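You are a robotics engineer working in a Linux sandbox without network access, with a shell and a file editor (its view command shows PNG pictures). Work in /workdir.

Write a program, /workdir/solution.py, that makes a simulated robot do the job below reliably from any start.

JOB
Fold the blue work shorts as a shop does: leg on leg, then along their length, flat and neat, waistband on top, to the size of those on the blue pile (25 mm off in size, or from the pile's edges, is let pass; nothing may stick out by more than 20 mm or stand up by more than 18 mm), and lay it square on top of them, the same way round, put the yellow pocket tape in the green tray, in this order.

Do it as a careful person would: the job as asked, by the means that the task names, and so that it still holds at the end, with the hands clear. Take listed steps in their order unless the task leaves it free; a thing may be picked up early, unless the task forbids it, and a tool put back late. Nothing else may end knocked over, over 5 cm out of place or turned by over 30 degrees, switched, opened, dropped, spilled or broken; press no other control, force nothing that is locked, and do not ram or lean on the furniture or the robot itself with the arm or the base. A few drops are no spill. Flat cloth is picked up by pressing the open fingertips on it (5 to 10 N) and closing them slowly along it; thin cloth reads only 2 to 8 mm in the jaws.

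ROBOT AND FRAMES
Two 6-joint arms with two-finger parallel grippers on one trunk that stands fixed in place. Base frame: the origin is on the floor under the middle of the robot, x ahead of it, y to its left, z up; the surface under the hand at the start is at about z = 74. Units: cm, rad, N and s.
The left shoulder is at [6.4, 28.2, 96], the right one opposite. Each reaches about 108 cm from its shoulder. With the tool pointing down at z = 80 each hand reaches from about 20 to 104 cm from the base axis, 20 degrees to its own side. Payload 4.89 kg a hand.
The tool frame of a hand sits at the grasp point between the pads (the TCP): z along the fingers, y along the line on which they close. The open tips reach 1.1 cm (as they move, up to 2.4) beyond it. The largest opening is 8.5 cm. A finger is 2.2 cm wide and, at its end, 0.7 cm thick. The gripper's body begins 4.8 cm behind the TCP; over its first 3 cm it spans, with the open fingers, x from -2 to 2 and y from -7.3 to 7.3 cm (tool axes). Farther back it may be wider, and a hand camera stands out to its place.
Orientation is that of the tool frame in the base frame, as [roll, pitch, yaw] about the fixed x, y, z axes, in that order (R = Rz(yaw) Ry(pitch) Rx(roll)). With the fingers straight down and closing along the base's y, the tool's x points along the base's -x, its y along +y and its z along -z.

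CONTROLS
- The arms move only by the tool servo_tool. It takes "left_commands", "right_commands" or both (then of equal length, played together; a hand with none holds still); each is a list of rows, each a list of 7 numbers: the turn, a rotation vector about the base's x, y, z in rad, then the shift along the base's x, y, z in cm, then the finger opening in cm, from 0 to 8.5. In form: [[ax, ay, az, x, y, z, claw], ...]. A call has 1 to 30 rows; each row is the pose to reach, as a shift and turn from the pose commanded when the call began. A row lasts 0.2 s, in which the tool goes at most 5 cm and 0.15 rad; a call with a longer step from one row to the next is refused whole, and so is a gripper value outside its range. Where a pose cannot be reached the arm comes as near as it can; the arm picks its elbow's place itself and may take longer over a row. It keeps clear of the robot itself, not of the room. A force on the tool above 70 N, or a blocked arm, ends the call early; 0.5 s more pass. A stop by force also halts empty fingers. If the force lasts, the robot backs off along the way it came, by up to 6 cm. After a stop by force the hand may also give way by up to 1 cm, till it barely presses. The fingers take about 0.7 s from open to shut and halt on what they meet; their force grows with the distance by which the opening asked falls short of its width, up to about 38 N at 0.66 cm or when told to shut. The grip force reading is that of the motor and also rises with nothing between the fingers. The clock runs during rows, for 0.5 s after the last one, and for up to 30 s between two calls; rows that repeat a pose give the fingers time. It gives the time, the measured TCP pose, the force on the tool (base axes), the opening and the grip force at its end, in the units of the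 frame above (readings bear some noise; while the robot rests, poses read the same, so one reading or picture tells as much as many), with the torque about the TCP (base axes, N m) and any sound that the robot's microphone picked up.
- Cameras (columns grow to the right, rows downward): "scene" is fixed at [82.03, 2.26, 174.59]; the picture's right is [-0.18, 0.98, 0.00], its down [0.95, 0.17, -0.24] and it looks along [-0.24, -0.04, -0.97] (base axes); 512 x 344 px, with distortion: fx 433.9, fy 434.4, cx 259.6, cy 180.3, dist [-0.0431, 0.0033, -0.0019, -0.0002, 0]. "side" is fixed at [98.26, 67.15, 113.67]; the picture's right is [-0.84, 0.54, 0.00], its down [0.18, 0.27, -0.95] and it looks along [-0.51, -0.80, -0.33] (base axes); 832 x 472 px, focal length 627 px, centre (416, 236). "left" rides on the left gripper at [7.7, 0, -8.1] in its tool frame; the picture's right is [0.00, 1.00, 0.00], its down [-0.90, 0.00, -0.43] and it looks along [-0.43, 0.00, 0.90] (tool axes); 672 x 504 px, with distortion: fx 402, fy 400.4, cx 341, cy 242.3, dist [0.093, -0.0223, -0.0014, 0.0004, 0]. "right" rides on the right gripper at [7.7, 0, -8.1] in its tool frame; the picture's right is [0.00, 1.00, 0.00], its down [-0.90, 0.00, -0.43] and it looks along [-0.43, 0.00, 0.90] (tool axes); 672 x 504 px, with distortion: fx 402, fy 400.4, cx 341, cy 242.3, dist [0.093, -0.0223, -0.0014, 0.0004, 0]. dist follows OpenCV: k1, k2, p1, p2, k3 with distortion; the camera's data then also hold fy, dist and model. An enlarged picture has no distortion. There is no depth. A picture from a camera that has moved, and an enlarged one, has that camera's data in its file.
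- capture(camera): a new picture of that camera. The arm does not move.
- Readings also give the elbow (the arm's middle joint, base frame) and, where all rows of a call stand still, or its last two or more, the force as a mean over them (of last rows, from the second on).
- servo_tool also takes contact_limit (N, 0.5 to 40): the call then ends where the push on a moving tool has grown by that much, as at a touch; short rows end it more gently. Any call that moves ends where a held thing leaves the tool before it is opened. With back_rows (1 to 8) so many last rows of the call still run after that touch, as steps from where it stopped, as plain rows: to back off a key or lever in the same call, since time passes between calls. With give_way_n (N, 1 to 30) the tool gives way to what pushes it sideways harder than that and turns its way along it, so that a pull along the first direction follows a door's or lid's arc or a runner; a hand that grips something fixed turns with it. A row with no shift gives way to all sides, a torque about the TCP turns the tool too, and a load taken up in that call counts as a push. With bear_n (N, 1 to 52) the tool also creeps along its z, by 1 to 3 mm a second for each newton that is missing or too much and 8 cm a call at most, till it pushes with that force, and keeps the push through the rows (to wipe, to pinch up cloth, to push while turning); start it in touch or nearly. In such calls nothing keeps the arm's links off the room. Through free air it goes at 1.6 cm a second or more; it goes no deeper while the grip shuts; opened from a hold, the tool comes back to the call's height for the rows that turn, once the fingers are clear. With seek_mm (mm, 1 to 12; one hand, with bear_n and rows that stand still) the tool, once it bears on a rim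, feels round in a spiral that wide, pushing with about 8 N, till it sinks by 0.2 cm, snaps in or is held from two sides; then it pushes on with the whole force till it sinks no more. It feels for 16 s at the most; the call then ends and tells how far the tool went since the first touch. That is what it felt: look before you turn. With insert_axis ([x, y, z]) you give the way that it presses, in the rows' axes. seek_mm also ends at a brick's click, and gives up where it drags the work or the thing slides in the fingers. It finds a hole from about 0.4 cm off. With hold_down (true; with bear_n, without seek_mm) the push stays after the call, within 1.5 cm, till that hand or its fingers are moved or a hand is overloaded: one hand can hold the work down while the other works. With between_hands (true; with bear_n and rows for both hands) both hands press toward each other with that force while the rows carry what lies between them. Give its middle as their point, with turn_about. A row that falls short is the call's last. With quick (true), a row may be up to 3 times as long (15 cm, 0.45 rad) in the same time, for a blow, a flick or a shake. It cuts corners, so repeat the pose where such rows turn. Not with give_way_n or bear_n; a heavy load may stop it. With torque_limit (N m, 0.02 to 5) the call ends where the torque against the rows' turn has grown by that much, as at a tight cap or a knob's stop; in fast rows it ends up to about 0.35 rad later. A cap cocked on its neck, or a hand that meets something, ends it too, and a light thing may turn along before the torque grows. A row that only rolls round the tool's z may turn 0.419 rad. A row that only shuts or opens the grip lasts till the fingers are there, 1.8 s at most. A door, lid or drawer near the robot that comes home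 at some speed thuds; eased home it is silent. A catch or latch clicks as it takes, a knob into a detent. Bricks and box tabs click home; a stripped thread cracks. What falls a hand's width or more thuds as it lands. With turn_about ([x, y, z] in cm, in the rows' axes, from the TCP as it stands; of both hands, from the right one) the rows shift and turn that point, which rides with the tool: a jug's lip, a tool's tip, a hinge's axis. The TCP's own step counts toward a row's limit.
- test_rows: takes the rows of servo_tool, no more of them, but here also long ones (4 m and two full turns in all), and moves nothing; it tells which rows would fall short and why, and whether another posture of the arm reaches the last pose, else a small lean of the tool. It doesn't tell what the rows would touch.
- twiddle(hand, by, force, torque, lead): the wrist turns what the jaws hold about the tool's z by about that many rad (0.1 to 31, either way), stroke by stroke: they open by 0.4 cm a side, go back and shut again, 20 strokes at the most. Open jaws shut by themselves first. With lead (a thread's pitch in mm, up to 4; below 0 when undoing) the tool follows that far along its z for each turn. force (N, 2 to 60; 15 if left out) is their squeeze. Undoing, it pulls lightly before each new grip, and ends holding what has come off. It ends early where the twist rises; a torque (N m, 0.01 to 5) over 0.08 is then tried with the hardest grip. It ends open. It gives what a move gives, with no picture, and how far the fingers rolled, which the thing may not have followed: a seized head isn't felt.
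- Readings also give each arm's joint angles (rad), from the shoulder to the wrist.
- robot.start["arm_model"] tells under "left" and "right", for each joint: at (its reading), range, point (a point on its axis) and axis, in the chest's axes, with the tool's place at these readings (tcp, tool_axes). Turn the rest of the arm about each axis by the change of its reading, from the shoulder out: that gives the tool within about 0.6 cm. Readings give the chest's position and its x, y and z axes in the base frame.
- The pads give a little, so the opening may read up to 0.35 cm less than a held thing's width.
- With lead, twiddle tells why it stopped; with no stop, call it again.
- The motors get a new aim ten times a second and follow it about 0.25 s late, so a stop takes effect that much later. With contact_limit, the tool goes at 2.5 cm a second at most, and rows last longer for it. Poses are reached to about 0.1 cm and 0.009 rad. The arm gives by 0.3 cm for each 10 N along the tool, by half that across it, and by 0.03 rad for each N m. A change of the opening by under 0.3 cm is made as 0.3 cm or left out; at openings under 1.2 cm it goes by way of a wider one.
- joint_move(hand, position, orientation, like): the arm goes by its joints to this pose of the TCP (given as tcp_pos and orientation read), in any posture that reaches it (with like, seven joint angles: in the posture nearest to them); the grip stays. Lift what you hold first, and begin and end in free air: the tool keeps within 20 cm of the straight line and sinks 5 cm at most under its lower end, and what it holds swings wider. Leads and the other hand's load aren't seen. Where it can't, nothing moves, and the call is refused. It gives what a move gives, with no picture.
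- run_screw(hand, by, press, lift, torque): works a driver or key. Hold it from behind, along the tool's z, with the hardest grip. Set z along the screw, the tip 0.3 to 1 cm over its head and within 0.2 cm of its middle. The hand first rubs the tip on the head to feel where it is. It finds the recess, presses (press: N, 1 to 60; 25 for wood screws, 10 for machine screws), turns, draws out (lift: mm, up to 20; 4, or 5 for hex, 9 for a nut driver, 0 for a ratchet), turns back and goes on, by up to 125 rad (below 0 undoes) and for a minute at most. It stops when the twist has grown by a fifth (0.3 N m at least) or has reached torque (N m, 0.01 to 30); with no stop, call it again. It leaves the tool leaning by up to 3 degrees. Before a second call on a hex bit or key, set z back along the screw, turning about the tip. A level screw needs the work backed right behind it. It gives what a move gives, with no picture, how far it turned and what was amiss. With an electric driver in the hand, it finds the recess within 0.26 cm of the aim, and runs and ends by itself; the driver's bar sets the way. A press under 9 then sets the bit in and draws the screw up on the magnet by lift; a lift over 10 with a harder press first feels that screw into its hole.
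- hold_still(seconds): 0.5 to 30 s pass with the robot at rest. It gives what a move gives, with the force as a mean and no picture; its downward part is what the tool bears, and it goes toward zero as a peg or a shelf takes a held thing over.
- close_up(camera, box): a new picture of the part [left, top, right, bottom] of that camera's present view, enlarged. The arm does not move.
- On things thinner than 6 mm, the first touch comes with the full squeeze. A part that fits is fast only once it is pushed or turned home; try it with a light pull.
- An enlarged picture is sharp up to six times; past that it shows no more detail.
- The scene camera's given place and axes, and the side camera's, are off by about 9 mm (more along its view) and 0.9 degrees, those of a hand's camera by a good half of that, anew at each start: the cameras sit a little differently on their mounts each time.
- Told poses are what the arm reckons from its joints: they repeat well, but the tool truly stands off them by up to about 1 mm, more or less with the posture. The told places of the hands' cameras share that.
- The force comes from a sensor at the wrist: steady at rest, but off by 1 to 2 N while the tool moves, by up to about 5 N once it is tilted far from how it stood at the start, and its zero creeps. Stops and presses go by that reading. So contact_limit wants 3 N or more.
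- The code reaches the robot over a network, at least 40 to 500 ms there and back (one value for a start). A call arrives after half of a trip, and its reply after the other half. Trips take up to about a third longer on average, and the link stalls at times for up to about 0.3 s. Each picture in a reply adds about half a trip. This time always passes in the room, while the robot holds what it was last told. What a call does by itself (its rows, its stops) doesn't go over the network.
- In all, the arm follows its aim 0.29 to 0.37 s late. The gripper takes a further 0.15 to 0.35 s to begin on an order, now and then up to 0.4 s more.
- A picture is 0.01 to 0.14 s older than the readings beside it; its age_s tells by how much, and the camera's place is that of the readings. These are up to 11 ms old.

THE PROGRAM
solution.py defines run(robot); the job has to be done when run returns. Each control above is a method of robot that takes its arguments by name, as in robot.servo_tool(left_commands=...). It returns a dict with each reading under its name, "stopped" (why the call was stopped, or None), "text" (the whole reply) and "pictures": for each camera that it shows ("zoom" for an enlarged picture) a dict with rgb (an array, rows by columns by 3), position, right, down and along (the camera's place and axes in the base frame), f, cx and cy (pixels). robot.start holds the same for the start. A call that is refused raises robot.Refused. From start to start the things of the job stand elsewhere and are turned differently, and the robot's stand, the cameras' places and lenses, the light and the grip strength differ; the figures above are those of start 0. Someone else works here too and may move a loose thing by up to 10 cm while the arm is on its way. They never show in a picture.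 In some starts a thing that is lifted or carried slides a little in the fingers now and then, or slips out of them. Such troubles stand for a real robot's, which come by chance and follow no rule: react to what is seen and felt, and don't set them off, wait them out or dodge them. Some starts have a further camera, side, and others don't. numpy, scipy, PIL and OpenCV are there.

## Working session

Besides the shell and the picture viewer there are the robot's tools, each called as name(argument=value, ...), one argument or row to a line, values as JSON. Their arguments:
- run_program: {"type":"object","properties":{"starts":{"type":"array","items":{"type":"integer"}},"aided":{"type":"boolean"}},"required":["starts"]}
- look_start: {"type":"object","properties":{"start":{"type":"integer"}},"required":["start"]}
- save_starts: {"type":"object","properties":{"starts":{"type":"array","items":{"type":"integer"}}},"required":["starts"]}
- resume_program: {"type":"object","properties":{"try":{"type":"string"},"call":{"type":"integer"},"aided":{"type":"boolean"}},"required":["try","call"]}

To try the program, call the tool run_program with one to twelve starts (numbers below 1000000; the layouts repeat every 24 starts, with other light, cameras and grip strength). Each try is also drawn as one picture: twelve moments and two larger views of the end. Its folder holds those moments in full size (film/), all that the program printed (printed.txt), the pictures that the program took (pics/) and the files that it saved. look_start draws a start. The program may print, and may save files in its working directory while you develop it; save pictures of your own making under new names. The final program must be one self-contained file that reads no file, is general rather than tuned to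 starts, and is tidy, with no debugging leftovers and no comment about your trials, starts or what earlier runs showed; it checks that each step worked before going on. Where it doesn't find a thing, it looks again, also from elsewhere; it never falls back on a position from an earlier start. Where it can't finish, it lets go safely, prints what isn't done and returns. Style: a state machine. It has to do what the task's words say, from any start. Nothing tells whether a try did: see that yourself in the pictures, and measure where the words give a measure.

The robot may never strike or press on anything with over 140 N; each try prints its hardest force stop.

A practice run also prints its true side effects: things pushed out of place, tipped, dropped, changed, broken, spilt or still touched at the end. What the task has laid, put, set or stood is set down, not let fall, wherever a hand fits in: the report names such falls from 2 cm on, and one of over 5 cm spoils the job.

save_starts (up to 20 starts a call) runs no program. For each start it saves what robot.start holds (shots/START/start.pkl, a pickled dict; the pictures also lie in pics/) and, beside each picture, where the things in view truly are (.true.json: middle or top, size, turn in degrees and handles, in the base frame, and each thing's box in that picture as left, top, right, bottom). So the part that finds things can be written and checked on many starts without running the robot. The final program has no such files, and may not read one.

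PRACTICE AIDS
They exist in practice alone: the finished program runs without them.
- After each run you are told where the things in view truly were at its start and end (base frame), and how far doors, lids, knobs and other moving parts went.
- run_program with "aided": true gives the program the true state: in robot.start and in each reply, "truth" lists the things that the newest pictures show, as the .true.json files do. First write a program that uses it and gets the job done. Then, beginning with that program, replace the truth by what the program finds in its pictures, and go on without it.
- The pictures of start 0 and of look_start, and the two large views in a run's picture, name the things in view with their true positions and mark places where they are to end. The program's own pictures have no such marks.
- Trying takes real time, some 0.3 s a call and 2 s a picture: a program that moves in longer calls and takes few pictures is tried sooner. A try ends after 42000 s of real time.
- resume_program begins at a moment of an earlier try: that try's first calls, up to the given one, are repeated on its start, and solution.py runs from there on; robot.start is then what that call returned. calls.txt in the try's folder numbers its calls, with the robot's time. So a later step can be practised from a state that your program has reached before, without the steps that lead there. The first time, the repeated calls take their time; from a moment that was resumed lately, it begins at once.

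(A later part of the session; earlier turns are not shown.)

```bash
cd /workdir; sed -n 1,440p dev/job.py
```

```text
# ---------------------------------------------------------------- the table

class Scene:
    """What is known of the table and of the things on it, and where there is room."""

    def __init__(self, arm):
        self.arm = arm
        self.table = self.pile = self.tray = self.tape = None

    def take_stock(self, pics):
        """Tells whether the pictures show all the things."""
        self.pile = find_pile(pics, self.table)
        self.tray = first(find_tray(pic, self.table) for pic in pics[::-1])
        self.tape = first(find_tape(pic, self.table) for pic in pics[::-1])
        return all((self.pile, self.tray, self.tape))

    def pile_mask(self):
        return Grid.fill(self.pile.place(PILE_OUTLINE))

    def tray_mask(self):
        return Grid.fill(self.tray.place(TRAY_OUTLINE))

    def shorts(self, pics):
        views = [TopView(pic, TABLE_Z + 0.7, self.table.mask) for pic in pics]
        inside = self.table.clearance(Grid.XY)
        cloth = Grid.morph(cloth_in(views) & (inside > 0.5) & ~Grid.morph(self.pile_mask(), cv2.MORPH_DILATE, 2.0), cv2.MORPH_CLOSE, 0.5)
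        parts = Grid.blobs(np.where(inside < 2.5, Grid.morph(cloth, cv2.MORPH_OPEN, 1.25), Grid.morph(cloth, cv2.MORPH_OPEN, 0.5)), 100.0)
        return Shorts(views, parts[0]) if parts else None

    def loose_mask(self):
        return self.tray_mask() | (np.linalg.norm(Grid.XY - self.tape.origin, axis=2) < 3.5)

    def from_things(self, xy):
        """How far a point lies from the pile, the tray and the tape."""
        return float(Grid.outside(self.pile_mask() | self.loose_mask())(xy))

    def room_to_pinch(self, xy):
        return self.table.clearance(xy) > 2.0 and self.from_things(xy) > 4.5

    def tape_is_parked(self):
        return (self.tray.origin - self.tape.origin) @ self.table.across > 0.0

    def parking_place(self, shorts, hand):
        """Free table within reach of that hand and of the right one, as far to the pile's side as can be."""
        places = Grid.XY[::2, ::2].reshape(-1, 2)
        free = (self.table.clearance(places) > 6.0) & (Grid.outside(self.pile_mask() | self.tray_mask())(places) > 7.0)
        free &= shorts.outside(places) > 8.0
        for arm in (self.arm[hand], self.arm["right"]):
            free &= np.abs(np.linalg.norm(places - arm.base[:2], axis=1) - 60.0) < 29.0
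        return places[free][np.argmin(places[free] @ (self.table.across + 0.5 * self.table.inward))] if free.any() else None

    def best_frame(self, yaws, lies, sweeps, reaches, liking):
        """The frame in which cloth lies on free table, sweeps over no thing and is within the hands' reach."""
        origins = Grid.XY[::8, ::8].reshape(-1, 2)
        origins = origins[(self.table.clearance(origins) > -6.0) & (origins[:, 0] < 106.0)]
        pile, loose = Grid.morph(self.pile_mask(), cv2.MORPH_DILATE, 2.5), Grid.morph(self.loose_mask(), cv2.MORPH_DILATE, 7.0)
        off_table, fragile = self.table.clearance(Grid.XY) < 1.0, np.where(loose, 2.0, 0.1 * pile)
        best = (np.inf,)
        for yaw in yaws:
            frame = Frame((0.0, 0.0), yaw)
            cost = liking(origins, yaw) + 1.5 * np.maximum(2.0 - self.table.clearance(origins), 0.0)
            cost += 400.0 * Grid.read(fragile, origins[:, None] + frame.place(sweeps)).mean(1)
            for points, weight in lies:
                places = origins[:, None] + frame.place(points)
                cost += weight * Grid.read(off_table, places).mean(1) + 3.0 * max(weight, 40.0) * Grid.read(pile | loose, places).mean(1)
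            for hand, point, limit, weight in reaches:
                over = np.linalg.norm(origins + frame.place(point) - self.arm[hand].base[:2], axis=1) - limit
                cost += weight * (np.maximum(over, 0.0) + 0.08 * np.maximum(over + 10.0, 0.0))
            best = min(best, (cost.min(), yaw, *origins[np.argmin(cost)]))
        return Frame(best[2:], best[1])

    def place_to_spread(self, span=56.0, depth=35.0):
        """At the middle of the edge that the hands hold, with the cloth ahead of it and that deep."""
        shape = patch((0.0, 37.0), (-1.0, 1.0), 9)
        shape[:, 1] *= np.interp(shape[:, 0], (0.0, 15.0, 37.0), (span / 2 + 2.0, 30.0, 22.0))
        held = shape[:, 0] < 5.0
        ends = [(h, (ahead, -half * SIDE[h]), limit, 3.0) for h in HANDS for ahead, half, limit in ((0.0, span / 2, 95.0), (depth, 15.0, 99.0))]
        return self.best_frame(self.table.yaw + np.arange(-15.0, 46.0, 7.5), [(shape[~held], 120.0), (shape[held], 12.0)],
                               shape, ends, lambda o, yaw: 0.05 * (abs(yaw) + np.abs(o[:, 1])) + 0.3 * np.maximum(44.0 - o[:, 0], 0.0))

    def place_to_open_out(self):
        """At the middle of the waist, with the legs towards the robot."""
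        def liking(origins, yaw):
            to_waist = np.linalg.norm(origins - self.arm["left" if yaw > -20.0 else "right"].base[:2], axis=1)
            return 0.1 * abs(yaw - 5.0) + 0.15 * np.maximum(80.0 - origins[:, 0], 0.0) + 2.0 * np.maximum(to_waist - 95.0, 0.0)

        return self.best_frame(np.arange(-45.0, 21.0, 5.0), [(patch((-33.0, 1.0), (-22.0, 22.0)), 200.0), (patch((-45.0, -33.0), (-22.0, 22.0)), 6.0)],
                               np.vstack([patch((-62.0, -26.0), (-28.0, 28.0), 12), patch((-26.0, 1.0), (-22.0, 22.0))]),
                               [("left", (0.0, -16.0), 101.0, 3.0), ("right", (0.0, 16.0), 103.0, 3.0), ("right", (-26.0, 0.0), 92.0, 3.0)], liking)

    def place_to_double(self, waist_hand, droop):
        """At the waist's end of the fold, with the waist's hand on its own side of the other."""
        shape, side, trailing = along_outline(HALF_SHORTS, 3.0), SIDE[waist_hand], direction(90.0 + droop)
        hem = shape[:, 0] < -36.0

        def liking(origins, yaw):
            setting_out = origins + Frame((0.0, 0.0), yaw).place((-26.0, 2.0) + 50.0 * trailing)
            return 0.4 * abs(side * yaw - 5.0) + 0.15 * np.maximum(80.0 - origins[:, 0], 0.0) + 1.5 * np.maximum(37.0 - setting_out[:, 0], 0.0)

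        return self.best_frame(side * np.arange(0.0, 56.0, 5.0), [(patch((-32.0, -22.0), (0.0, 29.0), 6), 300.0), (shape[~hem], 100.0), (shape[hem], 8.0)],
                               np.vstack([shape + trail * trailing for trail in (0.0, 10.0, 20.0)]),
                               [(waist_hand, (0.0, 0.0), 100.0, 3.0), (OTHER[waist_hand], (-24.0, 2.0), 97.0, 3.0), ("right", (-27.0, 25.0), 94.0, 3.0)], liking)


# ---------------------------------------------------------------- handling

Pinch = namedtuple("Pinch", "cost yaw pose")


class Hands:
    """The handling steps that the job is made of."""

    CLEAR_Z = TABLE_Z + 14.0
    NEAREST = 34.0
    LEAST_GAP = -3.0

    def __init__(self, body):
        self.body, self.arm = body, body.arm
        self.twist = {h: -90.0 for h in HANDS}
        self.misses = 0

    @staticmethod
    def aside(hand):
        return Pose(np.array([44.0, 46.0 * SIDE[hand], 116.0]), DOWN, WIDE)

    def above(self, hand, pose, height):
        """The pose raised, and drawn in or out as far as the reach asks."""
        pos = pose.pos + height * UP
        to_base = (self.arm[hand].base - pos)[:2]
        step = at(unit(to_base) * np.sign(np.linalg.norm(to_base) - 55.0), 0.0)
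        for _ in range(12):
            if not self.arm[hand].reaches(pos, pose.rot):
                pos = pos + step
        return pose._replace(pos=pos)

    def travel(self, goals, move=None):
        """Free hands go to the goals clear of the table; an idle hand makes way."""
        move = move or self.body.move()
        for idle in set(HANDS) - set(goals) - set(self.holding()):
            if self.body.gap({**goals, idle: move.end(idle)}) < 8.0:
                goals = {**goals, idle: self.aside(idle)}
        ends = {h: move.end(h) for h in HANDS}
        apart = np.array([0.0, 7.0 if self.body.gap(ends) < 2.0 else 0.0, 0.0])
        low = {h: self.above(h, ends[h]._replace(pos=ends[h].pos + SIDE[h] * apart), self.CLEAR_Z - ends[h].pos[2])
               for h in goals if ends[h].pos[2] < self.CLEAR_Z - 2.0}
        if low:
            move.to(low, step=6.0)
        wound = {h: Pose(None, turn(move.end(h).rot[:, 2], -self.arm[h].roll(move.end(h))) @ move.end(h).rot) for h, goal in goals.items()
                 if abs(self.arm[h].roll(goal) - self.arm[h].roll(move.end(h))) > 140.0}
        return (move.to(wound, step=12.0) if wound else move).to(goals, step=10.0)

    def look(self, goals):
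        self.travel(goals).wait(goals, 1).run()
        return [self.body.capture(hand) for hand in goals]

    def look_at(self, places, distance):
        """Pictures of a place for each hand, taken together where the arms leave each other room."""
        goals = {h: self.body.viewpoint(h, xy, distance) for h, xy in places.items()}
        if len(goals) == 2 and self.body.gap(goals) < 0.0:
            return [self.look({h: goal})[0] for h, goal in goals.items()]
        return self.look(goals)

    def look_over(self, centre, distance):
        return self.look({h: self.body.viewpoint(h, centre + (0.0, 15.0 * SIDE[h]), distance, 0.0) for h in HANDS})

    # -- the tape

    def tape_pose(self, hand, xy, yaw, z):
        """Fingers round the tape, closing across the heading yaw."""
        arm, pos = self.arm[hand], at(xy, z)
        yaw = arm.azimuth(pos) + wrap(yaw - arm.azimuth(pos), 180.0)
        rots = (tool(yaw, tilt, arm.azimuth(pos)) for tilt in sorted(range(-20, 31, 5), key=abs))
        return first(Pose(pos, rot) for rot in rots if arm.reaches(pos, rot) and arm.reaches(at(xy, TAPE_GRIP_Z - 1.0), rot))

    def take_tape(self, hand, xy, yaw):
        pose = self.tape_pose(hand, xy, yaw, TAPE_GRIP_Z)
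        if not pose:
            raise Trouble("the tape is out of reach")
        move = self.travel({hand: self.above(hand, pose, 9.0)._replace(grip=WIDE), OTHER[hand]: self.aside(OTHER[hand])})
        move.to({hand: self.above(hand, pose, 4.5)}, step=3.0).run()
        self.body.move().to({hand: pose}, step=1.0).run(contact_limit=8.0)
        self.body.move().to({hand: Pose(grip=3.8)}).run()
        self.check_tape(hand)

    def has_tape(self, hand):
        return self.body.aim[hand].grip == 3.8 and self.body.opening(hand) > 4.3

    def check_tape(self, hand):
        if not self.has_tape(hand):
            raise Trouble("the tape is not in the fingers")

    def carry_tape(self, hand, corners_of_way, yaw, things):
        """Carries the tape just over the table, rising only over the things in its way, given as (mask, height)."""
        way = [self.body.pos(hand)[:2], *corners_of_way]
        route = np.vstack([line_between(p, q, 4.0)[1:] for p, q in zip(way, way[1:])])
        heights = np.max([np.clip(10.0 - Grid.outside(mask)(np.vstack([way[:1], route])), 1.4, height) for mask, height in things], axis=0)
        move = self.body.move().shift([hand], heights[0] * UP, step=3.0)
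        for xy, height in zip(route, heights[1:]):
            pose = self.tape_pose(hand, xy, yaw, TAPE_GRIP_Z + height)
            if not pose:
                raise Trouble("the tape's way is out of reach")
            move.to({hand: pose}, step=6.0)
        return move

    def set_tape_down(self, hand):
        """Lowers the tape till it touches, then opens."""
        for _ in range(3):
            self.body.move().to({hand: Pose(at(self.body.pos(hand), TAPE_GRIP_Z - 0.1))}, step=0.6).play(contact_limit=4.0)
            if self.body.pos(hand)[2] < TAPE_GRIP_Z + 0.6:
                break
        self.body.move().shift([hand], 0.1 * UP, grip=self.body.opening(hand) + 1.4).wait([hand], 3).shift([hand], 6.0 * UP, step=3.0).run()

    # -- pinching cloth

    def pinch_options(self, hand, xy, yaw, slack=0, height=0.0, opening=4.5, leans=(0,)):
        """Open fingertips on the cloth at xy, closing across the heading yaw or nearly so."""
        arm, options = self.arm[hand], []
        azimuth, reach = arm.azimuth(xy), finger_reach(opening)
        for change, least in product(range(-slack, slack + 1, 15), leans):
            turned = azimuth + wrap(yaw + change - azimuth, 180.0)
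            for tilt in range(least, 46, 5):
                sin, cos = np.sin(np.radians(tilt)), np.cos(np.radians(tilt))
                pose = Pose(at(xy - (reach - 1.0) * sin * direction(turned), TABLE_Z + height + 0.6 + reach * cos + 0.9 * abs(sin)),
                            tool(turned, tilt), opening)
                if arm.reaches(pose.pos, pose.rot):
                    options.append(Pinch(abs(tilt) + 0.4 * abs(change), turned, pose))
                    break
        return sorted(options, key=lambda option: option.cost)

    def pinch_pair(self, places, **manner):
        """The most upright pinches at two places and headings that leave room between the arms, with their cost."""
        options = [self.pinch_options(h, *places[h], **manner)[:5] for h in HANDS]
        rated = [(self.body.gap({"left": left.pose, "right": right.pose}), left, right) for left, right in product(*options)]
        return min(((left.cost + right.cost + 8.0 * max(-gap, 0.0), {"left": left, "right": right})
                    for gap, left, right in rated if gap > self.LEAST_GAP), key=lambda r: r[0], default=(np.inf, None))

    def note_twist(self, pinches):
        """Notes how the pinching hands stand to the line between both hands."""
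        left, right = (pinches[h].pose.tip if h in pinches else self.tips()[h] for h in HANDS)
        self.twist.update({h: pinch.yaw - heading(left - right) for h, pinch in pinches.items()})

    def pinch(self, pinches, ease=0.0, rows=6):
        """Pinches the cloth up; if a hand misses, the pinching hands let go again."""
        poses = {h: pinch.pose for h, pinch in pinches.items()}
        self.note_twist(pinches)
        self.misses += 1
        move = self.travel({h: self.above(h, pose, 11.0) for h, pose in poses.items()})
        move.to({h: self.above(h, pose, 2.5) for h, pose in poses.items()}, step=4.3).to(poses, rows=2).run()
        self.body.move().wait(poses, 3).wait(poses, rows, grip=0.0).wait(poses, 4).run(bear_n=7.0)
        middle = np.mean([pose.pos for pose in poses.values()], axis=0)
        self.body.move().to({h: self.above(h, pose._replace(pos=pose.pos + ease * unit(middle - pose.pos), grip=0.0), 4.0)
                             for h, pose in poses.items()}, step=2.0).run()
        if not set(poses) <= set(self.holding()):
            self.let_go(self.body.move().to({h: Pose(pose.pos + 0.5 * UP) for h, pose in poses.items()}), poses)
            raise Trouble("a pinch missed the cloth")
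        self.misses = 0

    def holding(self):
        return [h for h in HANDS if self.body.aim[h].grip == 0.0 and self.body.opening(h) > 0.09]

    def check_holds(self, hands=HANDS):
        if not set(hands) <= set(self.holding()):
            raise Trouble("the cloth slipped out")

    def let_go(self, move, hands, opening=3.0):
        """Opens, and draws the fingers back along themselves."""
        move.wait(hands, 2, grip=opening).wait(hands, 3)
        drawn = {h: Pose(move.end(h).pos - 5.0 * move.end(h).rot[:, 2], move.end(h).rot) for h in hands}
        both = len(drawn) == 2 and self.as_turned({h: pose.tip for h, pose in drawn.items()}, {h: pose.rot for h, pose in drawn.items()})
        move.to(both or {h: self.arm[h].leaning(pose.tip, pose.rot) or pose for h, pose in drawn.items()}, step=2.5).play()

    def unpinch(self):
        """Opens both hands while they bear on the table, which smooths the pinched pleats out again."""
        self.body.move().wait(HANDS, 2).wait(HANDS, 5, grip=5.5).wait(HANDS, 2).run(bear_n=4.0)
        self.body.move().to({h: Pose(self.body.pos(h) - 5.0 * self.body.rot(h)[:, 2]) for h in HANDS}, step=2.5).run()

    def feel(self, hand, xy, height):
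        """Presses the shut fingertips on what lies at about that height; returns the height at which they rest."""
        pose = self.arm[hand].leaning(at(xy, height), tool(self.arm[hand].azimuth(xy)))
        if not pose:
            raise Trouble("that place is out of reach")
        self.travel({hand: self.above(hand, pose._replace(grip=0.0), 8.0)}).to({hand: self.above(hand, pose, 1.5)}, step=3.0).run()
        self.body.move().wait([hand], 7).run(bear_n=6.0)
        found = self.tips()[hand][2]
        self.body.move().to({hand: self.above(hand, pose, 8.0)}).run()
        return found

    # -- carrying cloth

    def tips(self):
        return {h: Pose(self.body.pos(h), self.body.rot(h)).tip for h in HANDS}

    def span(self):
        return dist(*self.tips().values())

    def held_at(self, hand, tip, yaw, lean=np.eye(3)):
        """The pose of a hand that holds cloth, turned with it as far as the wrist allows."""
        azimuth = self.arm[hand].azimuth(tip)
        return self.arm[hand].leaning(tip, lean @ tool(azimuth + np.clip(wrap(yaw - azimuth), -145.0, 145.0)))

    def held_near(self, hand, xy, height, yaw):
        """The goal of one hand that holds cloth at that height over xy, or as near to it as the arm reaches."""
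        nearer = (mix(xy, self.arm[hand].base[:2], share) for share in np.arange(0.0, 0.5, 0.03))
        pose = first(self.held_at(hand, at(place, TABLE_Z + height), yaw) for place in nearer)
        if not pose:
            raise Trouble("the arm cannot hold the cloth there")
        return {hand: pose}

    def parted(self, poses_for):
        """The poses for the least angle by which the hands lean apart to leave room between the arms, or None if out of reach."""
        options = []
        for poses in map(poses_for, range(0, 31, 6)):
            if not all(poses.values()):
                break
            options.append((self.body.gap(poses), poses))
            if options[-1][0] > -1.5:
                break
        return max(options, key=lambda option: option[0], default=(0.0, None))[1]

    def pair(self, tips, roll=0.0):
        """Both hands with their fingertips there and rolled ahead round the line between them."""
        line = unit(tips["left"] - tips["right"])
        slope = np.degrees(np.arcsin(line[2]))
        return self.parted(lambda apart: {h: self.held_at(h, tips[h], heading(line) + self.twist[h],
                                                          turn(-line, roll) @ turn(np.cross(line, UP), slope - SIDE[h] * apart)) for h in HANDS})

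    def as_turned(self, tips, rots):
        """Both hands with their fingertips there and turned so, as nearly as reach and room allow."""
        axis = np.cross(tips["left"] - tips["right"], UP)
        return self.parted(lambda apart: {h: self.arm[h].leaning(tips[h], turn(axis, -SIDE[h] * apart) @ rots[h]) for h in HANDS})

    def abreast(self, frame, ahead, span, height, roll=0.0):
        return self.pair({h: at(frame.place((ahead, -SIDE[h] * span / 2)), TABLE_Z + height) for h in HANDS}, roll)

    def carry(self, goals, lift, step):
        """Lifts both hands and takes them to the goals with an easy start and stop, keeping the cloth between them taut."""
        if not goals:
            raise Trouble("the arms cannot hold the cloth there")
        move, starts = self.body.move(), dict(self.body.aim)
        spins = {h: Rotation.from_matrix(goals[h].rot @ starts[h].rot.T).as_rotvec() for h in HANDS}
        middles = [(p["left"].tip + p["right"].tip) / 2 for p in (starts, goals)]
        lines = [p["left"].tip - p["right"].tip for p in (starts, goals)]
        rows = max(max((dist(starts[h].tip, goals[h].tip) + lift) / step, np.linalg.norm(spins[h]) / (0.035 * step)) for h in HANDS)
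        for s in np.linspace(0.0, 1.0, int(1.5 * rows) + 3)[1:-1]:
            s = s * s * (3 - 2 * s)
            middle = (1 - s) ** 2 * middles[0] + 2 * s * (1 - s) * (middles[0] + lift * UP) + s ** 2 * middles[1]
            half = unit(mix(*lines, s ** 2)) * mix(*np.linalg.norm(lines, axis=1), s) / 2
            poses = self.as_turned({h: middle + SIDE[h] * half for h in HANDS},
                                   {h: Rotation.from_rotvec(s ** 2 * spins[h]).as_matrix() @ starts[h].rot for h in HANDS})
            if poses:
                move.to(poses, step=12.0)
        return move.to(goals, step=12.0)

    def tighten(self, most):
        """Draws the hands apart till the cloth is taut; returns the span."""
        self.check_holds()
        tips = self.tips()
        half = unit(tips["left"] - tips["right"]) * max(most - self.span(), 1.0) / 2
        self.body.move().to({h: Pose(self.body.pos(h) + SIDE[h] * half) for h in HANDS}, step=1.0).play(contact_limit=4.0)
        self.check_holds()
        return self.span()

    def drape(self, ends, drag, depth, run, roll=0.0):
        """Poses that lay hanging cloth down by drawing it along the heading drag till the fingertips are at ends.

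        The hands go well ahead just as the hem touches down, so that it trails and does not tuck under.
        """
        way = at(direction(drag), 0.0)
        drop = {h: depth + ends[h] @ way - min(end @ way for end in ends.values()) for h in HANDS}
        sunk = np.array([-4.0, 0.0, 8.0, max(drop.values())])
        behind = np.array([run - depth - 4.0, run - depth, min(run - depth, 4.0), 0.0])
        gone = np.r_[0.0, np.cumsum(np.hypot(np.diff(sunk), np.diff(sunk - behind)))]
        stages = np.r_[0.0, np.linspace(gone[1], gone[-1], int(gone[-1] / 4.6) + 1)]
        path = []
        for down, lag in zip(np.interp(stages, gone, sunk), np.interp(stages, gone, behind)):
            rise = {h: max(drop[h] - down, 0.0) for h in HANDS}
            path.append(self.pair({h: ends[h] + (rise[h] + 1.5) * UP - (rise[h] + lag) * way for h in HANDS},
                                  roll * max(3.0 * down / sunk[-1] - 2.0, 0.0)))
        return path + [self.pair(ends, roll)]

    def longest_drape(self, ends, drag, depth, longest, roll=0.0):
        """The drape with the longest run that the arms can make."""
        for run, share in product(np.arange(longest, depth / 2, -3.0), (1.0, 0.5)):
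            path = self.drape(ends, drag, depth, run, share * roll)
            if all(path) and all(p.tip[0] > self.NEAREST for p in path[0].values()) and min(map(self.body.gap, path[::-2])) > self.LEAST_GAP:
                return path
        return None

    def follow(self, move, path, step=7.0):
        if not (path and all(path)):
            raise Trouble("the arms cannot lay the cloth there")
        for poses in path:
            move.to(poses, step=step)
        return move


# ---------------------------------------------------------------- the job

class State(Enum):
    SURVEY = auto()
    CALIBRATE = auto()
    PARK_TAPE = auto()
    INSPECT = auto()
    LIFT_HEAP = auto()
    TAKE_TAIL = auto()
    FREE_A_HAND = auto()
    REGRIP = auto()
    SPREAD = auto()
    OPEN_OUT = auto()
    LEG_ON_LEG = auto()
    LAY_DOUBLED = auto()
    CHECK_LEGS = auto()
    FOLD = auto()
    FLING = auto()
    STACK = auto()
    CHECK_STACK = auto()
    RESTACK = auto()
    UNSTACK = auto()
    STOW_TAPE = auto()
    CHECK_TAPE = auto()
    DONE = auto()
    GIVE_UP = auto()


Lay = namedtuple("Lay", "frame ends by_waist")
Lay.__doc__ = "How the hands last laid the shorts down: the frame points from the two ends they held to the free end."


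class Job:
    """The state machine: each state is the method of its name and returns the next state."""

    MOST_VISITS = 20
    MOST_STACKINGS = 4
    LOOKOUTS = ((46.0, 27.0, 128.0, 0.0, -12.0), (58.0, 27.0, 134.0, 0.0, 18.0), (50.0, 48.0, 130.0, 25.0, 10.0), (72.0, 20.0, 130.0, 0.0, 25.0))
    SPREAD_HEIGHT = 41.0
    DROOP = 36.0
    SEAM_SHIFT = 0.8
    FOLD_AT = 26.8
```

```bash
cd /workdir; sed -n 440,922p dev/job.py
```

```text
    FOLD_AT = 26.8
    INSET = 2.5
    SWINGS = (((-1.0, 30.0), (-6.0, 30.0), (-13.0, 30.0), (-6.0, 31.0), (0.0, 29.0), (0.0, 19.0), (0.0, 9.0)),
              ((-1.5, 31.0), (-8.0, 31.0), (-17.0, 31.5), (-7.5, 33.0), (0.0, 31.0), (0.0, 20.0), (0.0, 8.0)),
              ((-1.5, 32.0), (-8.0, 32.0), (-17.0, 33.0), (-7.5, 34.0), (0.0, 27.0), (0.0, 15.0), (0.0, 8.0)))

    def __init__(self, robot):
        self.body = Body(robot)
        self.hands = Hands(self.body)
        self.scene = Scene(self.body.arm)
        self.visits = Counter()
        self.undone = ["fold the shorts and lay them on the pile", "put the tape in the tray"]
        self.overview = []
        self.troubles = self.swings = 0
        self.spread_depth = 35.0
        self.where = self.shorts = self.lay = self.seam = self.drape = self.doubled = self.single_layer = self.pile_edge = None

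    def run(self):
        state = State.SURVEY
        while state not in (State.DONE, State.GIVE_UP):
            self.visits[state] += 1
            try:
                state = self.step(state) if self.visits[state] <= self.MOST_VISITS else State.GIVE_UP
                self.troubles = 0
            except (Trouble, self.body.robot.Refused) as trouble:
                print(f"{state.name}: {trouble}")
                self.troubles += 1
                state = self.after_trouble(state)
        if state is State.GIVE_UP:
            self.put_down()
        for task in self.undone:
            print("Not done:", task)

    def step(self, state):
        return getattr(self, state.name.lower())()

    def after_trouble(self, state):
        held = self.hands.holding()
        if len(held) == 2:
            if self.troubles > 2:
                return State.FREE_A_HAND
            return state if state in (State.LAY_DOUBLED, State.FLING, State.STACK) else State.SPREAD
        if held:
            return State.TAKE_TAIL
        if state in (State.SURVEY, State.CALIBRATE, State.PARK_TAPE, State.CHECK_STACK, State.UNSTACK, State.STOW_TAPE, State.CHECK_TAPE):
            return state
        return State.CHECK_LEGS if state in (State.CHECK_LEGS, State.FOLD) else State.INSPECT

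    def free_a_hand(self):
        """Where the two hands cannot go on together, the one nearer to the robot lets go."""
        tips = self.hands.tips()
        hand = min(HANDS, key=lambda h: tips[h][0])
        self.body.move().wait([hand], 5, grip=4.0).run()
        self.body.move().shift([hand], np.array([-8.0, 8.0 * SIDE[hand], 4.0]), step=2.0).play()
        return State.TAKE_TAIL

    def put_down(self):
        """Sets down whatever the hands hold and raises them."""
        try:
            self.drop_tape()
            held = self.hands.holding()
            if held:
                self.body.move().to({h: Pose(at(self.body.pos(h), TABLE_Z + 8.0)) for h in held}, step=2.0).play(contact_limit=6.0)
                self.hands.let_go(self.body.move(), held)
            self.hands.travel({h: Pose(np.array([46.0, 30.0 * SIDE[h], 115.0]), DOWN, WIDE) for h in HANDS}).play()
        except (Trouble, self.body.robot.Refused) as trouble:
            print("While letting go:", trouble)

    # -- finding the things

    def survey(self):
        pics, self.body.mounting = [], {}
        for x, y, z, yaw, tilt in self.LOOKOUTS:
            pics += self.hands.look({h: Pose(np.array([x, SIDE[h] * y, z]), tool(SIDE[h] * yaw, tilt), WIDE) for h in HANDS})
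            if len(pics) > 2:
                self.scene.table = Table([TopView(pic) for pic in pics])
                self.shorts = self.scene.take_stock(pics) and self.scene.shorts(pics)
                if self.shorts:
                    self.overview, self.where = pics, self.shorts.middle
                    return State.CALIBRATE
        raise Trouble("not all the things are in view")

    def calibrate(self):
        """Each hand's camera sights one thing from several sides, which tells how it sits on its mount."""
        scene = self.scene
        things = sorted([(scene.tape, find_tape, TAPE_LABEL_Z), (scene.tray, find_tray, TRAY_MIDDLE_Z)], key=lambda t: -t[0].origin[1])
        marks, pics = dict(zip(HANDS, things)), []
        for distance, swing in ((50.0, -55.0), (32.0, 55.0)):
            goals = {h: self.body.viewpoint(h, mark.origin, distance, self.body.arm[h].azimuth(mark.origin) + SIDE[h] * swing)
                     for h, (mark, _, _) in marks.items()}
            pics += self.hands.look(goals) if self.body.gap(goals) > 0.0 else [self.hands.look({h: goals[h]})[0] for h in HANDS]
        pics, errors = self.overview + pics, {}
        for hand, (_, find, z) in marks.items():
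            seen = [(pic, find(pic, scene.table)) for pic in pics if pic["camera"] == hand]
            if seen[-1][1] and seen[-2][1]:
                error, miss = mounting_error([(pic, at(mark.origin, z)) for pic, mark in seen if mark])
                errors.update({hand: error} if miss < 0.5 else {})
        if len(errors) < 2 and self.visits[State.CALIBRATE] < 3:
            return State.SURVEY
        self.body.mounting = errors
        pics = [remounted(pic, errors.get(pic["camera"], np.zeros(6))) for pic in pics]
        scene.table = Table([TopView(pic) for pic in pics[:len(self.overview)]])
        return State.PARK_TAPE if scene.take_stock(pics) else State.SURVEY

    def see_tape(self, hand):
        """Looks for the tape from close by, then from farther off, then all over the table."""
        table = self.scene.table
        for place, distance in ((self.scene.tape.origin, 34.0), (self.scene.tape.origin, 60.0),
                                (table.middle + 25.0 * table.across, 70.0), (table.middle - 25.0 * table.across, 70.0)):
            pic, = self.hands.look_at({hand: place}, distance)
            tape = find_tape(pic, table)
            if tape:
                self.scene.tape, self.scene.tray = tape, find_tray(pic, table) or self.scene.tray
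                return tape.origin
        raise Trouble("the tape is not in view")

    def see_tray(self, hand):
        for distance in (36.0, 62.0):
            tray = find_tray(self.hands.look_at({hand: self.scene.tray.origin}, distance)[0], self.scene.table)
            if tray:
                self.scene.tray = tray
                return tray
        raise Trouble("the tray is not in view")

    # -- the tape

    def hand_for(self, *places):
        """The hand for which none of the places is very near or very far."""
        return min(HANDS, key=lambda h: max(abs(dist(place, self.body.arm[h].base[:2]) - 58.0) for place in places))

    def drop_tape(self):
        for hand in filter(self.hands.has_tape, HANDS):
            self.hands.set_tape_down(hand)

    def park_tape(self):
        """Moves the tape out of the way of the shorts, to the far side of the tray; the left hand brings it to the right one."""
        scene = self.scene
        self.drop_tape()
        hand = "right" if dist(scene.tape.origin, self.body.arm["right"].base[:2]) < 90.0 else "left"
        place = scene.parking_place(self.shorts, hand)
        if place is None or scene.tape_is_parked() or dist(place, scene.tape.origin) < 4.0 or self.visits[State.PARK_TAPE] > 7:
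            return State.INSPECT
        start = self.see_tape(hand)
        bend = mix(start + ((place - start) @ scene.table.inward) * scene.table.inward, place, 0.25)
        self.hands.take_tape(hand, start, scene.table.yaw)
        way = [bend, place] if scene.table.clearance(bend) > 4.0 else [place]
        self.hands.carry_tape(hand, way, scene.table.yaw, [(scene.pile_mask() | scene.tray_mask(), 4.4), (self.shorts.mask, 10.0)]).run()
        self.hands.check_tape(hand)
        self.hands.set_tape_down(hand)
        scene.tape = Frame(place, 0.0)
        return State.PARK_TAPE

    def stow_tape(self):
        scene = self.scene
        self.drop_tape()
        hand = self.hand_for(scene.tape.origin, scene.tray.origin)
        tray = self.see_tray(hand)
        self.hands.take_tape(hand, self.see_tape(hand), tray.yaw + 90.0)
        tray = scene.tray
        move = self.body.move().shift([hand], 4.2 * UP, step=2.5)
        goal = self.hands.tape_pose(hand, tray.origin, tray.yaw + 90.0, TAPE_GRIP_Z + 4.2)
        if not goal:
            raise Trouble("the tray is out of reach")
        move.to({hand: goal}, smooth=True).run()
        self.hands.check_tape(hand)
        self.hands.set_tape_down(hand)
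        scene.tape = tray
        return State.CHECK_TAPE

    def check_tape(self):
        hand = self.hand_for(self.scene.tray.origin)
        along, across = np.abs(self.scene.tray.local(self.see_tape(hand)))
        if along > 4.5 or across > 1.8:
            return State.STOW_TAPE
        self.undone.remove("put the tape in the tray")
        return State.DONE

    # -- opening the shorts out

    def inspect(self):
        """Looks at how the shorts lie and chooses the next step."""
        scene, table = self.scene, self.scene.table
        for distance in (60.0, 66.0, 72.0):
            pics = self.hands.look_over(self.where, distance)
            self.shorts = scene.shorts(pics)
            self.where = self.shorts.middle if self.shorts else table.middle + 15.0 * table.across
            if self.shorts and self.shorts.all_in_view(table):
                break
        if not self.shorts:
            return State.UNSTACK if self.visits[State.FLING] else State.SURVEY
        scene.tray = first(find_tray(pic, table) for pic in pics) or scene.tray
        tape = first(find_tape(pic, table) for pic in pics)
        if tape and dist(tape.origin, scene.tape.origin) > 4.0:
            scene.tape = tape
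            return State.PARK_TAPE
        if not self.lay or self.shorts.area < 900.0:
            return State.LIFT_HEAP
        if self.lay.by_waist:
            self.seam = self.shorts.centre_seam(Frame(self.lay.frame.origin, self.lay.frame.yaw + 180.0), 0.4 * (self.visits[State.OPEN_OUT] - 1))
            return State.LEG_ON_LEG if self.seam else State.REGRIP
        return State.OPEN_OUT if self.waist_lies_free() else State.REGRIP

    def waist_lies_free(self):
        """Whether the shorts were held by their legs, with the waist spread out at the free end."""
        corners = self.shorts.two_corners(self.lay.frame, 0.5)
        width = dist(*corners)
        straight = width > WAIST - 4.5 and self.shorts.notch(*corners) < 0.6
        return dist(*self.lay.ends) > WAIST + 3.0 and WAIST - 11.5 < width < WAIST + 2.5 and (straight or self.shorts.notch(*self.lay.ends) > 2.0)

    def next_try(self, options):
        """The best option, or after pinches that missed one of the next best."""
        return options[self.hands.misses % len(options)]

    def pinch(self, pinches, **manner):
        self.hands.pinch(pinches, **manner)
        self.lay = self.single_layer = None

    def lift_heap(self):
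        """One hand lifts the heap by a corner at its near side, or badly doubled shorts where one half sticks out."""
        mask, inward = self.shorts.mask, self.scene.table.inward
        places = [(tip + 3.0 * way, way) for tip, way, angle in sorted(corners(mask, 5.0), key=lambda c: c[2] + 3.0 * c[0] @ inward)]
        places.append((Grid.XY.reshape(-1, 2)[np.argmax(Grid.depth(mask))], inward))
        if self.single_layer is not None:
            way = inward_at(mask, self.single_layer)
            places.insert(0, (self.single_layer + 1.5 * way, way))
        options = [{hand: pinch} for xy, way in places if self.scene.room_to_pinch(xy) for hand in HANDS if hand == "left" or xy[1] < -20.0
                   for pinch in self.hands.pinch_options(hand, xy, heading(way), 45)[:1]]
        if not options:
            return State.UNSTACK
        self.pinch(self.next_try(options))
        return State.TAKE_TAIL

    def take_tail(self):
        """The holding hand trails the shorts across the table, and the other pinches a corner of their far end."""
        hands, holder = self.hands, first(self.hands.holding())
        if not holder:
            return State.INSPECT
        taker, side, frame = OTHER[holder], SIDE[holder], self.scene.place_to_spread()
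        frame = frame.moved((0.0, side * max(dist(frame.place((16.0, 0.0)), self.body.arm[taker].base[:2]) - 88.0, 0.0)))
        self.where = frame.place((16.0, 0.0))

        def hold(across, height):
            return hands.held_near(holder, frame.place((16.0, across * side)), height, frame.yaw)

        for across, height in ((-33.0, 24.6), (-22.0, 13.0)):
            tip = hands.tips()[holder]
            clear = max(tip[2] - TABLE_Z, 33.6 if self.scene.from_things(tip[:2]) > 12.0 else 58.0)
            move = hands.travel({taker: hands.aside(taker)}) if hands.tips()[taker][1] * side > -35.0 else self.body.move()
            move.to(hands.held_near(holder, tip[:2], clear, frame.yaw), step=6.0).to(hold(22.0, 61.8), step=6.0).wait([holder], 2)
            move.to(hold(across + 8.0, height), step=5.0).to(hold(across, height))
            hands.travel({taker: self.body.viewpoint(taker, frame.place((14.0, 4.0 * side)), 48.0)}, move).wait([taker], 1).run()
            hands.check_holds([holder])
            pinch = self.tail_pinch(taker, frame)
            if pinch and hands.misses < 4:
                hands.pinch({taker: pinch})
                hands.twist = {holder: -90.0, taker: pinch.yaw - frame.yaw - 90.0}
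                return State.SPREAD
        move = hands.travel({taker: hands.aside(taker)}).to(hold(-8.0, 40.0), step=6.0)
        hands.let_go(move.to(hold(-8.0, 2.0)), [holder])
        return State.INSPECT

    def tail_pinch(self, hand, frame):
        """A pinch at the near corner of the end that trails on the table, the farther inside the more have missed."""
        tail = self.scene.shorts([self.body.capture(hand)])
        if not tail:
            return None
        line = Grid.outline(tail.mask)
        end = line[np.argmax(frame.local(line) @ (-0.93, -0.37 * SIDE[hand]))]
        way = inward_at(tail.mask, end)
        places = filter(self.scene.room_to_pinch, (end + inset * way for inset in np.arange(2.5 + self.hands.misses, 9.0)))
        return first(pinch for xy in places for pinch in self.hands.pinch_options(hand, xy, heading(way), 45))

    def corner_pinches(self, tips, most_inset):
        """Pinches for both hands as near to two corners as room and reach allow, or None."""
        def place(hand, tip):
            way = inward_at(self.shorts.mask, tip)
            spots = filter(self.scene.room_to_pinch, (tip + inset * way for inset in np.arange(3.0 + self.hands.misses % 3, most_inset + 0.1)))
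            return first((xy, heading(way)) for xy in spots if self.hands.pinch_options(hand, xy, heading(way), 45))

        options = []
        for order in (tips, tips[::-1]):
            places, askew = {h: place(h, tip) for h, tip in zip(HANDS, order)}, abs(wrap(heading(order[0] - order[1]) - 90.0))
            if all(places.values()) and askew < 100.0:
                cost, pinches = self.hands.pinch_pair(places, slack=45)
                options.append((cost + askew, pinches))
        return min(options, key=lambda option: option[0], default=(0.0, None))[1]

    def regrip(self):
        """Takes the two corners that are most likely the outer ends of the hems."""
        shorts, (frame, ends, _) = self.shorts, self.lay
        outermost = [shorts.farthest(-SIDE[h] * frame.b) for h in HANDS]
        apex = shorts.farthest(frame.a)
        pairs = [[apex, corner] for corner in sorted(outermost, key=lambda corner: -dist(corner, apex))]
        if dist(*ends) < WAIST + 3.0:
            pairs.insert(0, shorts.two_corners(frame, 0.8))
        elif shorts.notch(*ends) > 2.3:
            pairs.insert(0, outermost)
        pinches = first(self.corner_pinches(pair, 10.0) for pair in pairs if dist(*pair) > 25.0)
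        if not pinches or self.visits[State.REGRIP] % 5 == 0:
            return State.LIFT_HEAP
        self.pinch(pinches, ease=1.0)
        return State.SPREAD

    def spread(self):
        """Both hands stretch the shorts, swing them out and draw them back onto the table."""
        hands, height, table, frame = self.hands, self.SPREAD_HEIGHT, self.scene.table, self.scene.place_to_spread()
        self.where = frame.place((16.0, 0.0))

        def farthest(span):
            return first(ahead for ahead in np.arange(height + 5.0, -20.0, -1.0) if hands.abreast(frame, ahead + 2.0, span, height)
                         and (frame.place((ahead, 0.0)) - table.middle) @ table.inward < table.half[0] - 4.0) or 0.0

        hands.carry(hands.abreast(frame, farthest(68.0) - 22.0, min(hands.span(), 58.0), height, 25.0), 10.0, 8.0).run()
        span = hands.tighten(70.0) - 1.5
        frame = self.scene.place_to_spread(span, self.spread_depth)
        move = hands.follow(self.body.move(), [hands.abreast(frame, farthest(span), span, height, 25.0)], 7.5)
        hands.follow(move, [hands.abreast(frame, 3.0, span, 3.1)], 5.5)
        hands.follow(move, [hands.abreast(frame, 0.0, span, 1.2)], 2.0).run()
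        hands.check_holds()
        overhang = max(1.0 - table.clearance(frame.origin), 0.0)
        self.lay = Lay(frame, [tip[:2] + overhang * frame.a for tip in hands.tips().values()], False)
        hands.let_go(self.body.move(), HANDS, 4.0)
        return State.INSPECT

    def open_out(self):
        """Both hands take the waist's corners and draw the shorts out flat, legs trailing."""
        hands = self.hands
        pinches = self.corner_pinches(self.shorts.two_corners(self.lay.frame, 0.5), 5.0)
        if not pinches:
            self.spread_depth += 3.0
            return State.REGRIP
        self.pinch(pinches, ease=1.3)
        frame = self.scene.place_to_open_out()
        self.where = frame.place((-22.0, 0.0))

        def path(span):
            return hands.longest_drape({h: at(frame.place((0.0, -SIDE[h] * span / 2)), TABLE_Z + 0.7) for h in HANDS}, frame.yaw, LENGTH - 2.5, 61.0)

        hands.carry(first(path(min(hands.span(), 29.0)) or []), 20.0, 7.0).run()
        hands.follow(self.body.move(), path(hands.tighten(WAIST + 2.0) - 0.8)).run()
        hands.check_holds()
        self.lay = Lay(Frame(frame.origin, frame.yaw + 180.0), [tip[:2] for tip in hands.tips().values()], True)
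        hands.unpinch()
        return State.INSPECT

    # -- folding

    def leg_on_leg(self):
        """Lifted by both ends of the centre seam, the shorts hang leg on leg."""
        hands = self.hands
        if self.seam:
            top, crotch = Frame(self.seam[0], heading(self.seam[0] - self.seam[1])).place([(-1.7, self.SEAM_SHIFT), (3.2 - dist(*self.seam), self.SEAM_SHIFT)])
        else:
            top, crotch = self.doubled.place([(-2.5, 2.4), (3.2 - RISE, 2.4)])
        yaw, span = heading(top - crotch), dist(top, crotch) + 0.3
        options = [(*hands.pinch_pair({h: (top, yaw), OTHER[h]: (crotch, yaw)}, leans=(-20, -10, 0, 10, 20)), h) for h in HANDS]
        for _, pinches, waist_hand in sorted((option for option in options if option[1]), key=lambda option: option[0] - 20.0 * SIDE[option[2]]):
            frame = self.scene.place_to_double(waist_hand, self.DROOP)
            ends = {waist_hand: at(frame.place((-3.2, 2.0)), TABLE_Z + 1.5), OTHER[waist_hand]: at(frame.place((-3.2 - span, 2.0)), TABLE_Z + 1.5)}
            hands.note_twist(pinches)
            path = hands.longest_drape(ends, frame.yaw + 90.0 - self.DROOP, 33.5, 50.0, 45.0 * SIDE[waist_hand])
            if path:
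                self.pinch(pinches, rows=10)
                self.doubled, self.where, self.drape = frame, frame.place((-23.0, 14.0)), path
                return State.LAY_DOUBLED
        return State.REGRIP if self.lay else State.LIFT_HEAP

    def lay_doubled(self):
        hands = self.hands
        hands.carry(self.drape[0], 32.0, 6.0).wait(HANDS, 3).run()
        hands.check_holds()
        hands.follow(self.body.move(), self.drape[1:]).run()
        hands.check_holds()
        hands.let_go(self.body.move(), HANDS, 2.6)
        return State.CHECK_LEGS

    def check_legs(self):
        scene = self.scene
        pics = self.hands.look_at({"left": self.where, "right": scene.pile.place(PILE_SIZE / 2)}, 54.0)
        scene.pile = find_pile(pics[1:], scene.table) or find_pile(pics, scene.table) or scene.pile
        self.shorts = scene.shorts(pics[:1])
        if not self.shorts:
            return State.INSPECT
        self.doubled = self.shorts.doubled(self.doubled)
        shape = self.doubled.place(HALF_SHORTS)
        covered, (beyond, where) = self.shorts.covers(shape, scene.table, 2.5), self.shorts.beyond(shape)
        if covered > 0.97 and beyond < 2.6 + 0.2 * self.visits[State.LEG_ON_LEG]:
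            return State.FOLD
        self.single_layer = where if beyond > 2.5 else None
        return self.lay_legs_again() if covered > 0.75 else State.INSPECT

    def lay_legs_again(self):
        """Doubled shorts are taken up by their fold once more; after that they are opened out anew."""
        if not self.seam:
            return State.INSPECT
        self.seam = None
        return State.LEG_ON_LEG

    def fold(self):
        """Lifted by both ends of the line across them, the doubled shorts hang folded along their length."""
        frame = self.doubled
        width = 10.0 + self.shorts.edge(frame.place((-self.FOLD_AT, 10.0)), frame.b, 25.0)
        _, pinches = self.hands.pinch_pair({h: (frame.place((-self.FOLD_AT, b)), frame.yaw + 90.0) for h, b in zip(HANDS, (self.INSET, width - self.INSET))},
                                           height=0.3, opening=6.0, leans=(-20, -10, 0, 10, 20))
        if not pinches:
            return self.lay_legs_again()
        self.pinch(pinches, rows=10)
        self.pile_edge, self.swings = far_edge(self.body.capture("scene"), self.scene.pile, self.scene.table), 0
        return State.FLING

    def over_pile(self, ahead, height, span, roll=0.0, lead=0.0):
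        """Both hands hold the fold that far over the pile, the right one ahead by lead."""
        pile = self.scene.pile
        places = (ahead, self.INSET + 0.4), (ahead + lead, self.INSET + 0.4 + np.sqrt(span ** 2 - lead ** 2))
        tips = {h: at(pile.place(ab), PILE_TOP + height) for h, ab in zip(HANDS, places)}
        return first(self.hands.pair(tips, share * roll) for share in (1.0, 0.7, 0.4, 0.0))

    def swing(self, reach, span):
        """Poses that swing the hanging shorts back and then out, and bring the hands down that far over the pile."""
        starts = list(filter(None, (self.over_pile(2.5, 19.0, span, roll, 2.0) for roll in (30.0, 15.0, 0.0))))
        shifts = np.array([at((reach - 2.5 + ahead) * self.scene.pile.a, height - 19.0) for ahead, height in self.SWINGS[self.swings % len(self.SWINGS)]])
        paths = [first(self.body.arm[h].leaning_path(start[h].tip + shifts, start[h].rot, 0.8) for start in starts) for h in HANDS]
        return [dict(zip(HANDS, poses)) for poses in zip(*paths)] if all(paths) else None

    def fling(self):
        """A short swing lays the waistband beyond the pile; a first pull back shows whether it lies stretched out."""
        hands, span, pile, table = self.hands, self.hands.span(), self.scene.pile, self.scene.table
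        reach = first(ahead for ahead in np.arange(20.0, 5.0, -1.0) if (ahead <= 16.0 or table.clearance(pile.place((ahead + 19.0, 0.0))) > 0.0)
                      and self.swing(ahead, span))
        if not reach:
            raise Trouble("the pile is out of reach")
        swing, pause = self.swing(reach, span), min(reach - 3.0, 9.0)
        self.where = pile.place((13.0, -15.0))
        self.swings += 1
        hands.carry(swing[0], 30.0, 5.0).wait(HANDS, 5).run()
        hands.check_holds()
        hands.follow(self.body.move(), swing[1:], 14.9).run()
        drawn = [self.over_pile(mix(reach - 2.0, pause, s), mix(7.5, 3.5, s), span, mix(30.0, 42.0, s), mix(2.0, 0.7, s)) for s in np.linspace(0.0, 1.0, 4)]
        hands.follow(self.body.move(), list(filter(None, drawn)), 5.0).run()
        hands.check_holds()
        gains = far_edge(self.body.capture("scene"), pile, table) - self.pile_edge
        tucked_under = np.sum(gains < min(3.3, reach - 9.0)) > 2
        return State.FLING if tucked_under and self.swings < 2 * len(self.SWINGS) else State.STACK

    def stack(self):
        """Draws the shorts back till they lie square on the pile."""
        hands, span = self.hands, self.hands.span()
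        hands.follow(self.body.move(), [self.over_pile(4.0, 2.6, span, 47.0), self.over_pile(2.5, 2.3, span, 50.0), self.over_pile(2.5, 1.3, span, 50.0)], 3.0).run()
        hands.check_holds()
        hands.let_go(self.body.move(), HANDS, 2.6)
        return State.CHECK_STACK

    def check_stack(self):
        scene = self.scene
        view = self.body.viewpoint("right", scene.pile.place(PILE_SIZE / 2), 47.0 + 3.0 * (self.visits[State.CHECK_STACK] % 3))
        self.hands.travel({"left": self.hands.aside("left"), "right": view}).wait(HANDS, 1).run()
        fault = stack_fault(self.body.capture("right"), scene.pile, scene.table)
        if fault:
            print("CHECK_STACK:", fault)
            return State.GIVE_UP if self.visits[State.STACK] >= self.MOST_STACKINGS else State.RESTACK if self.visits[State.STACK] % 2 else State.UNSTACK
        self.undone.pop(0)
        return State.STOW_TAPE

    def restack(self):
        """Takes the shorts up by their fold to lay them once more."""
        pile = self.scene.pile
        _, pinches = self.hands.pinch_pair({h: (pile.place((2.5, b)), pile.yaw) for h, b in zip(HANDS, (self.INSET + 0.4, HIP - 3.5))},
                                           slack=15, height=PILE_TOP - TABLE_Z + 0.9)
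        if not pinches:
            return State.UNSTACK
        self.pinch(pinches, rows=10)
        return State.FLING

    def unstack(self):
        """Takes badly laid shorts off the pile again."""
        pile = self.scene.pile
        self.pinch(self.next_try([{"right": pinch} for ab in ((24.0, 3.0), (12.0, 12.0), (5.0, 5.0), (5.0, 20.0), (15.0, 24.0))
                                  for pinch in self.hands.pinch_options("right", pile.place(ab), pile.yaw, 45, PILE_TOP - TABLE_Z + 0.6)[:1]]))
        return State.TAKE_TAIL


def run(robot):
    Job(robot).run()
```

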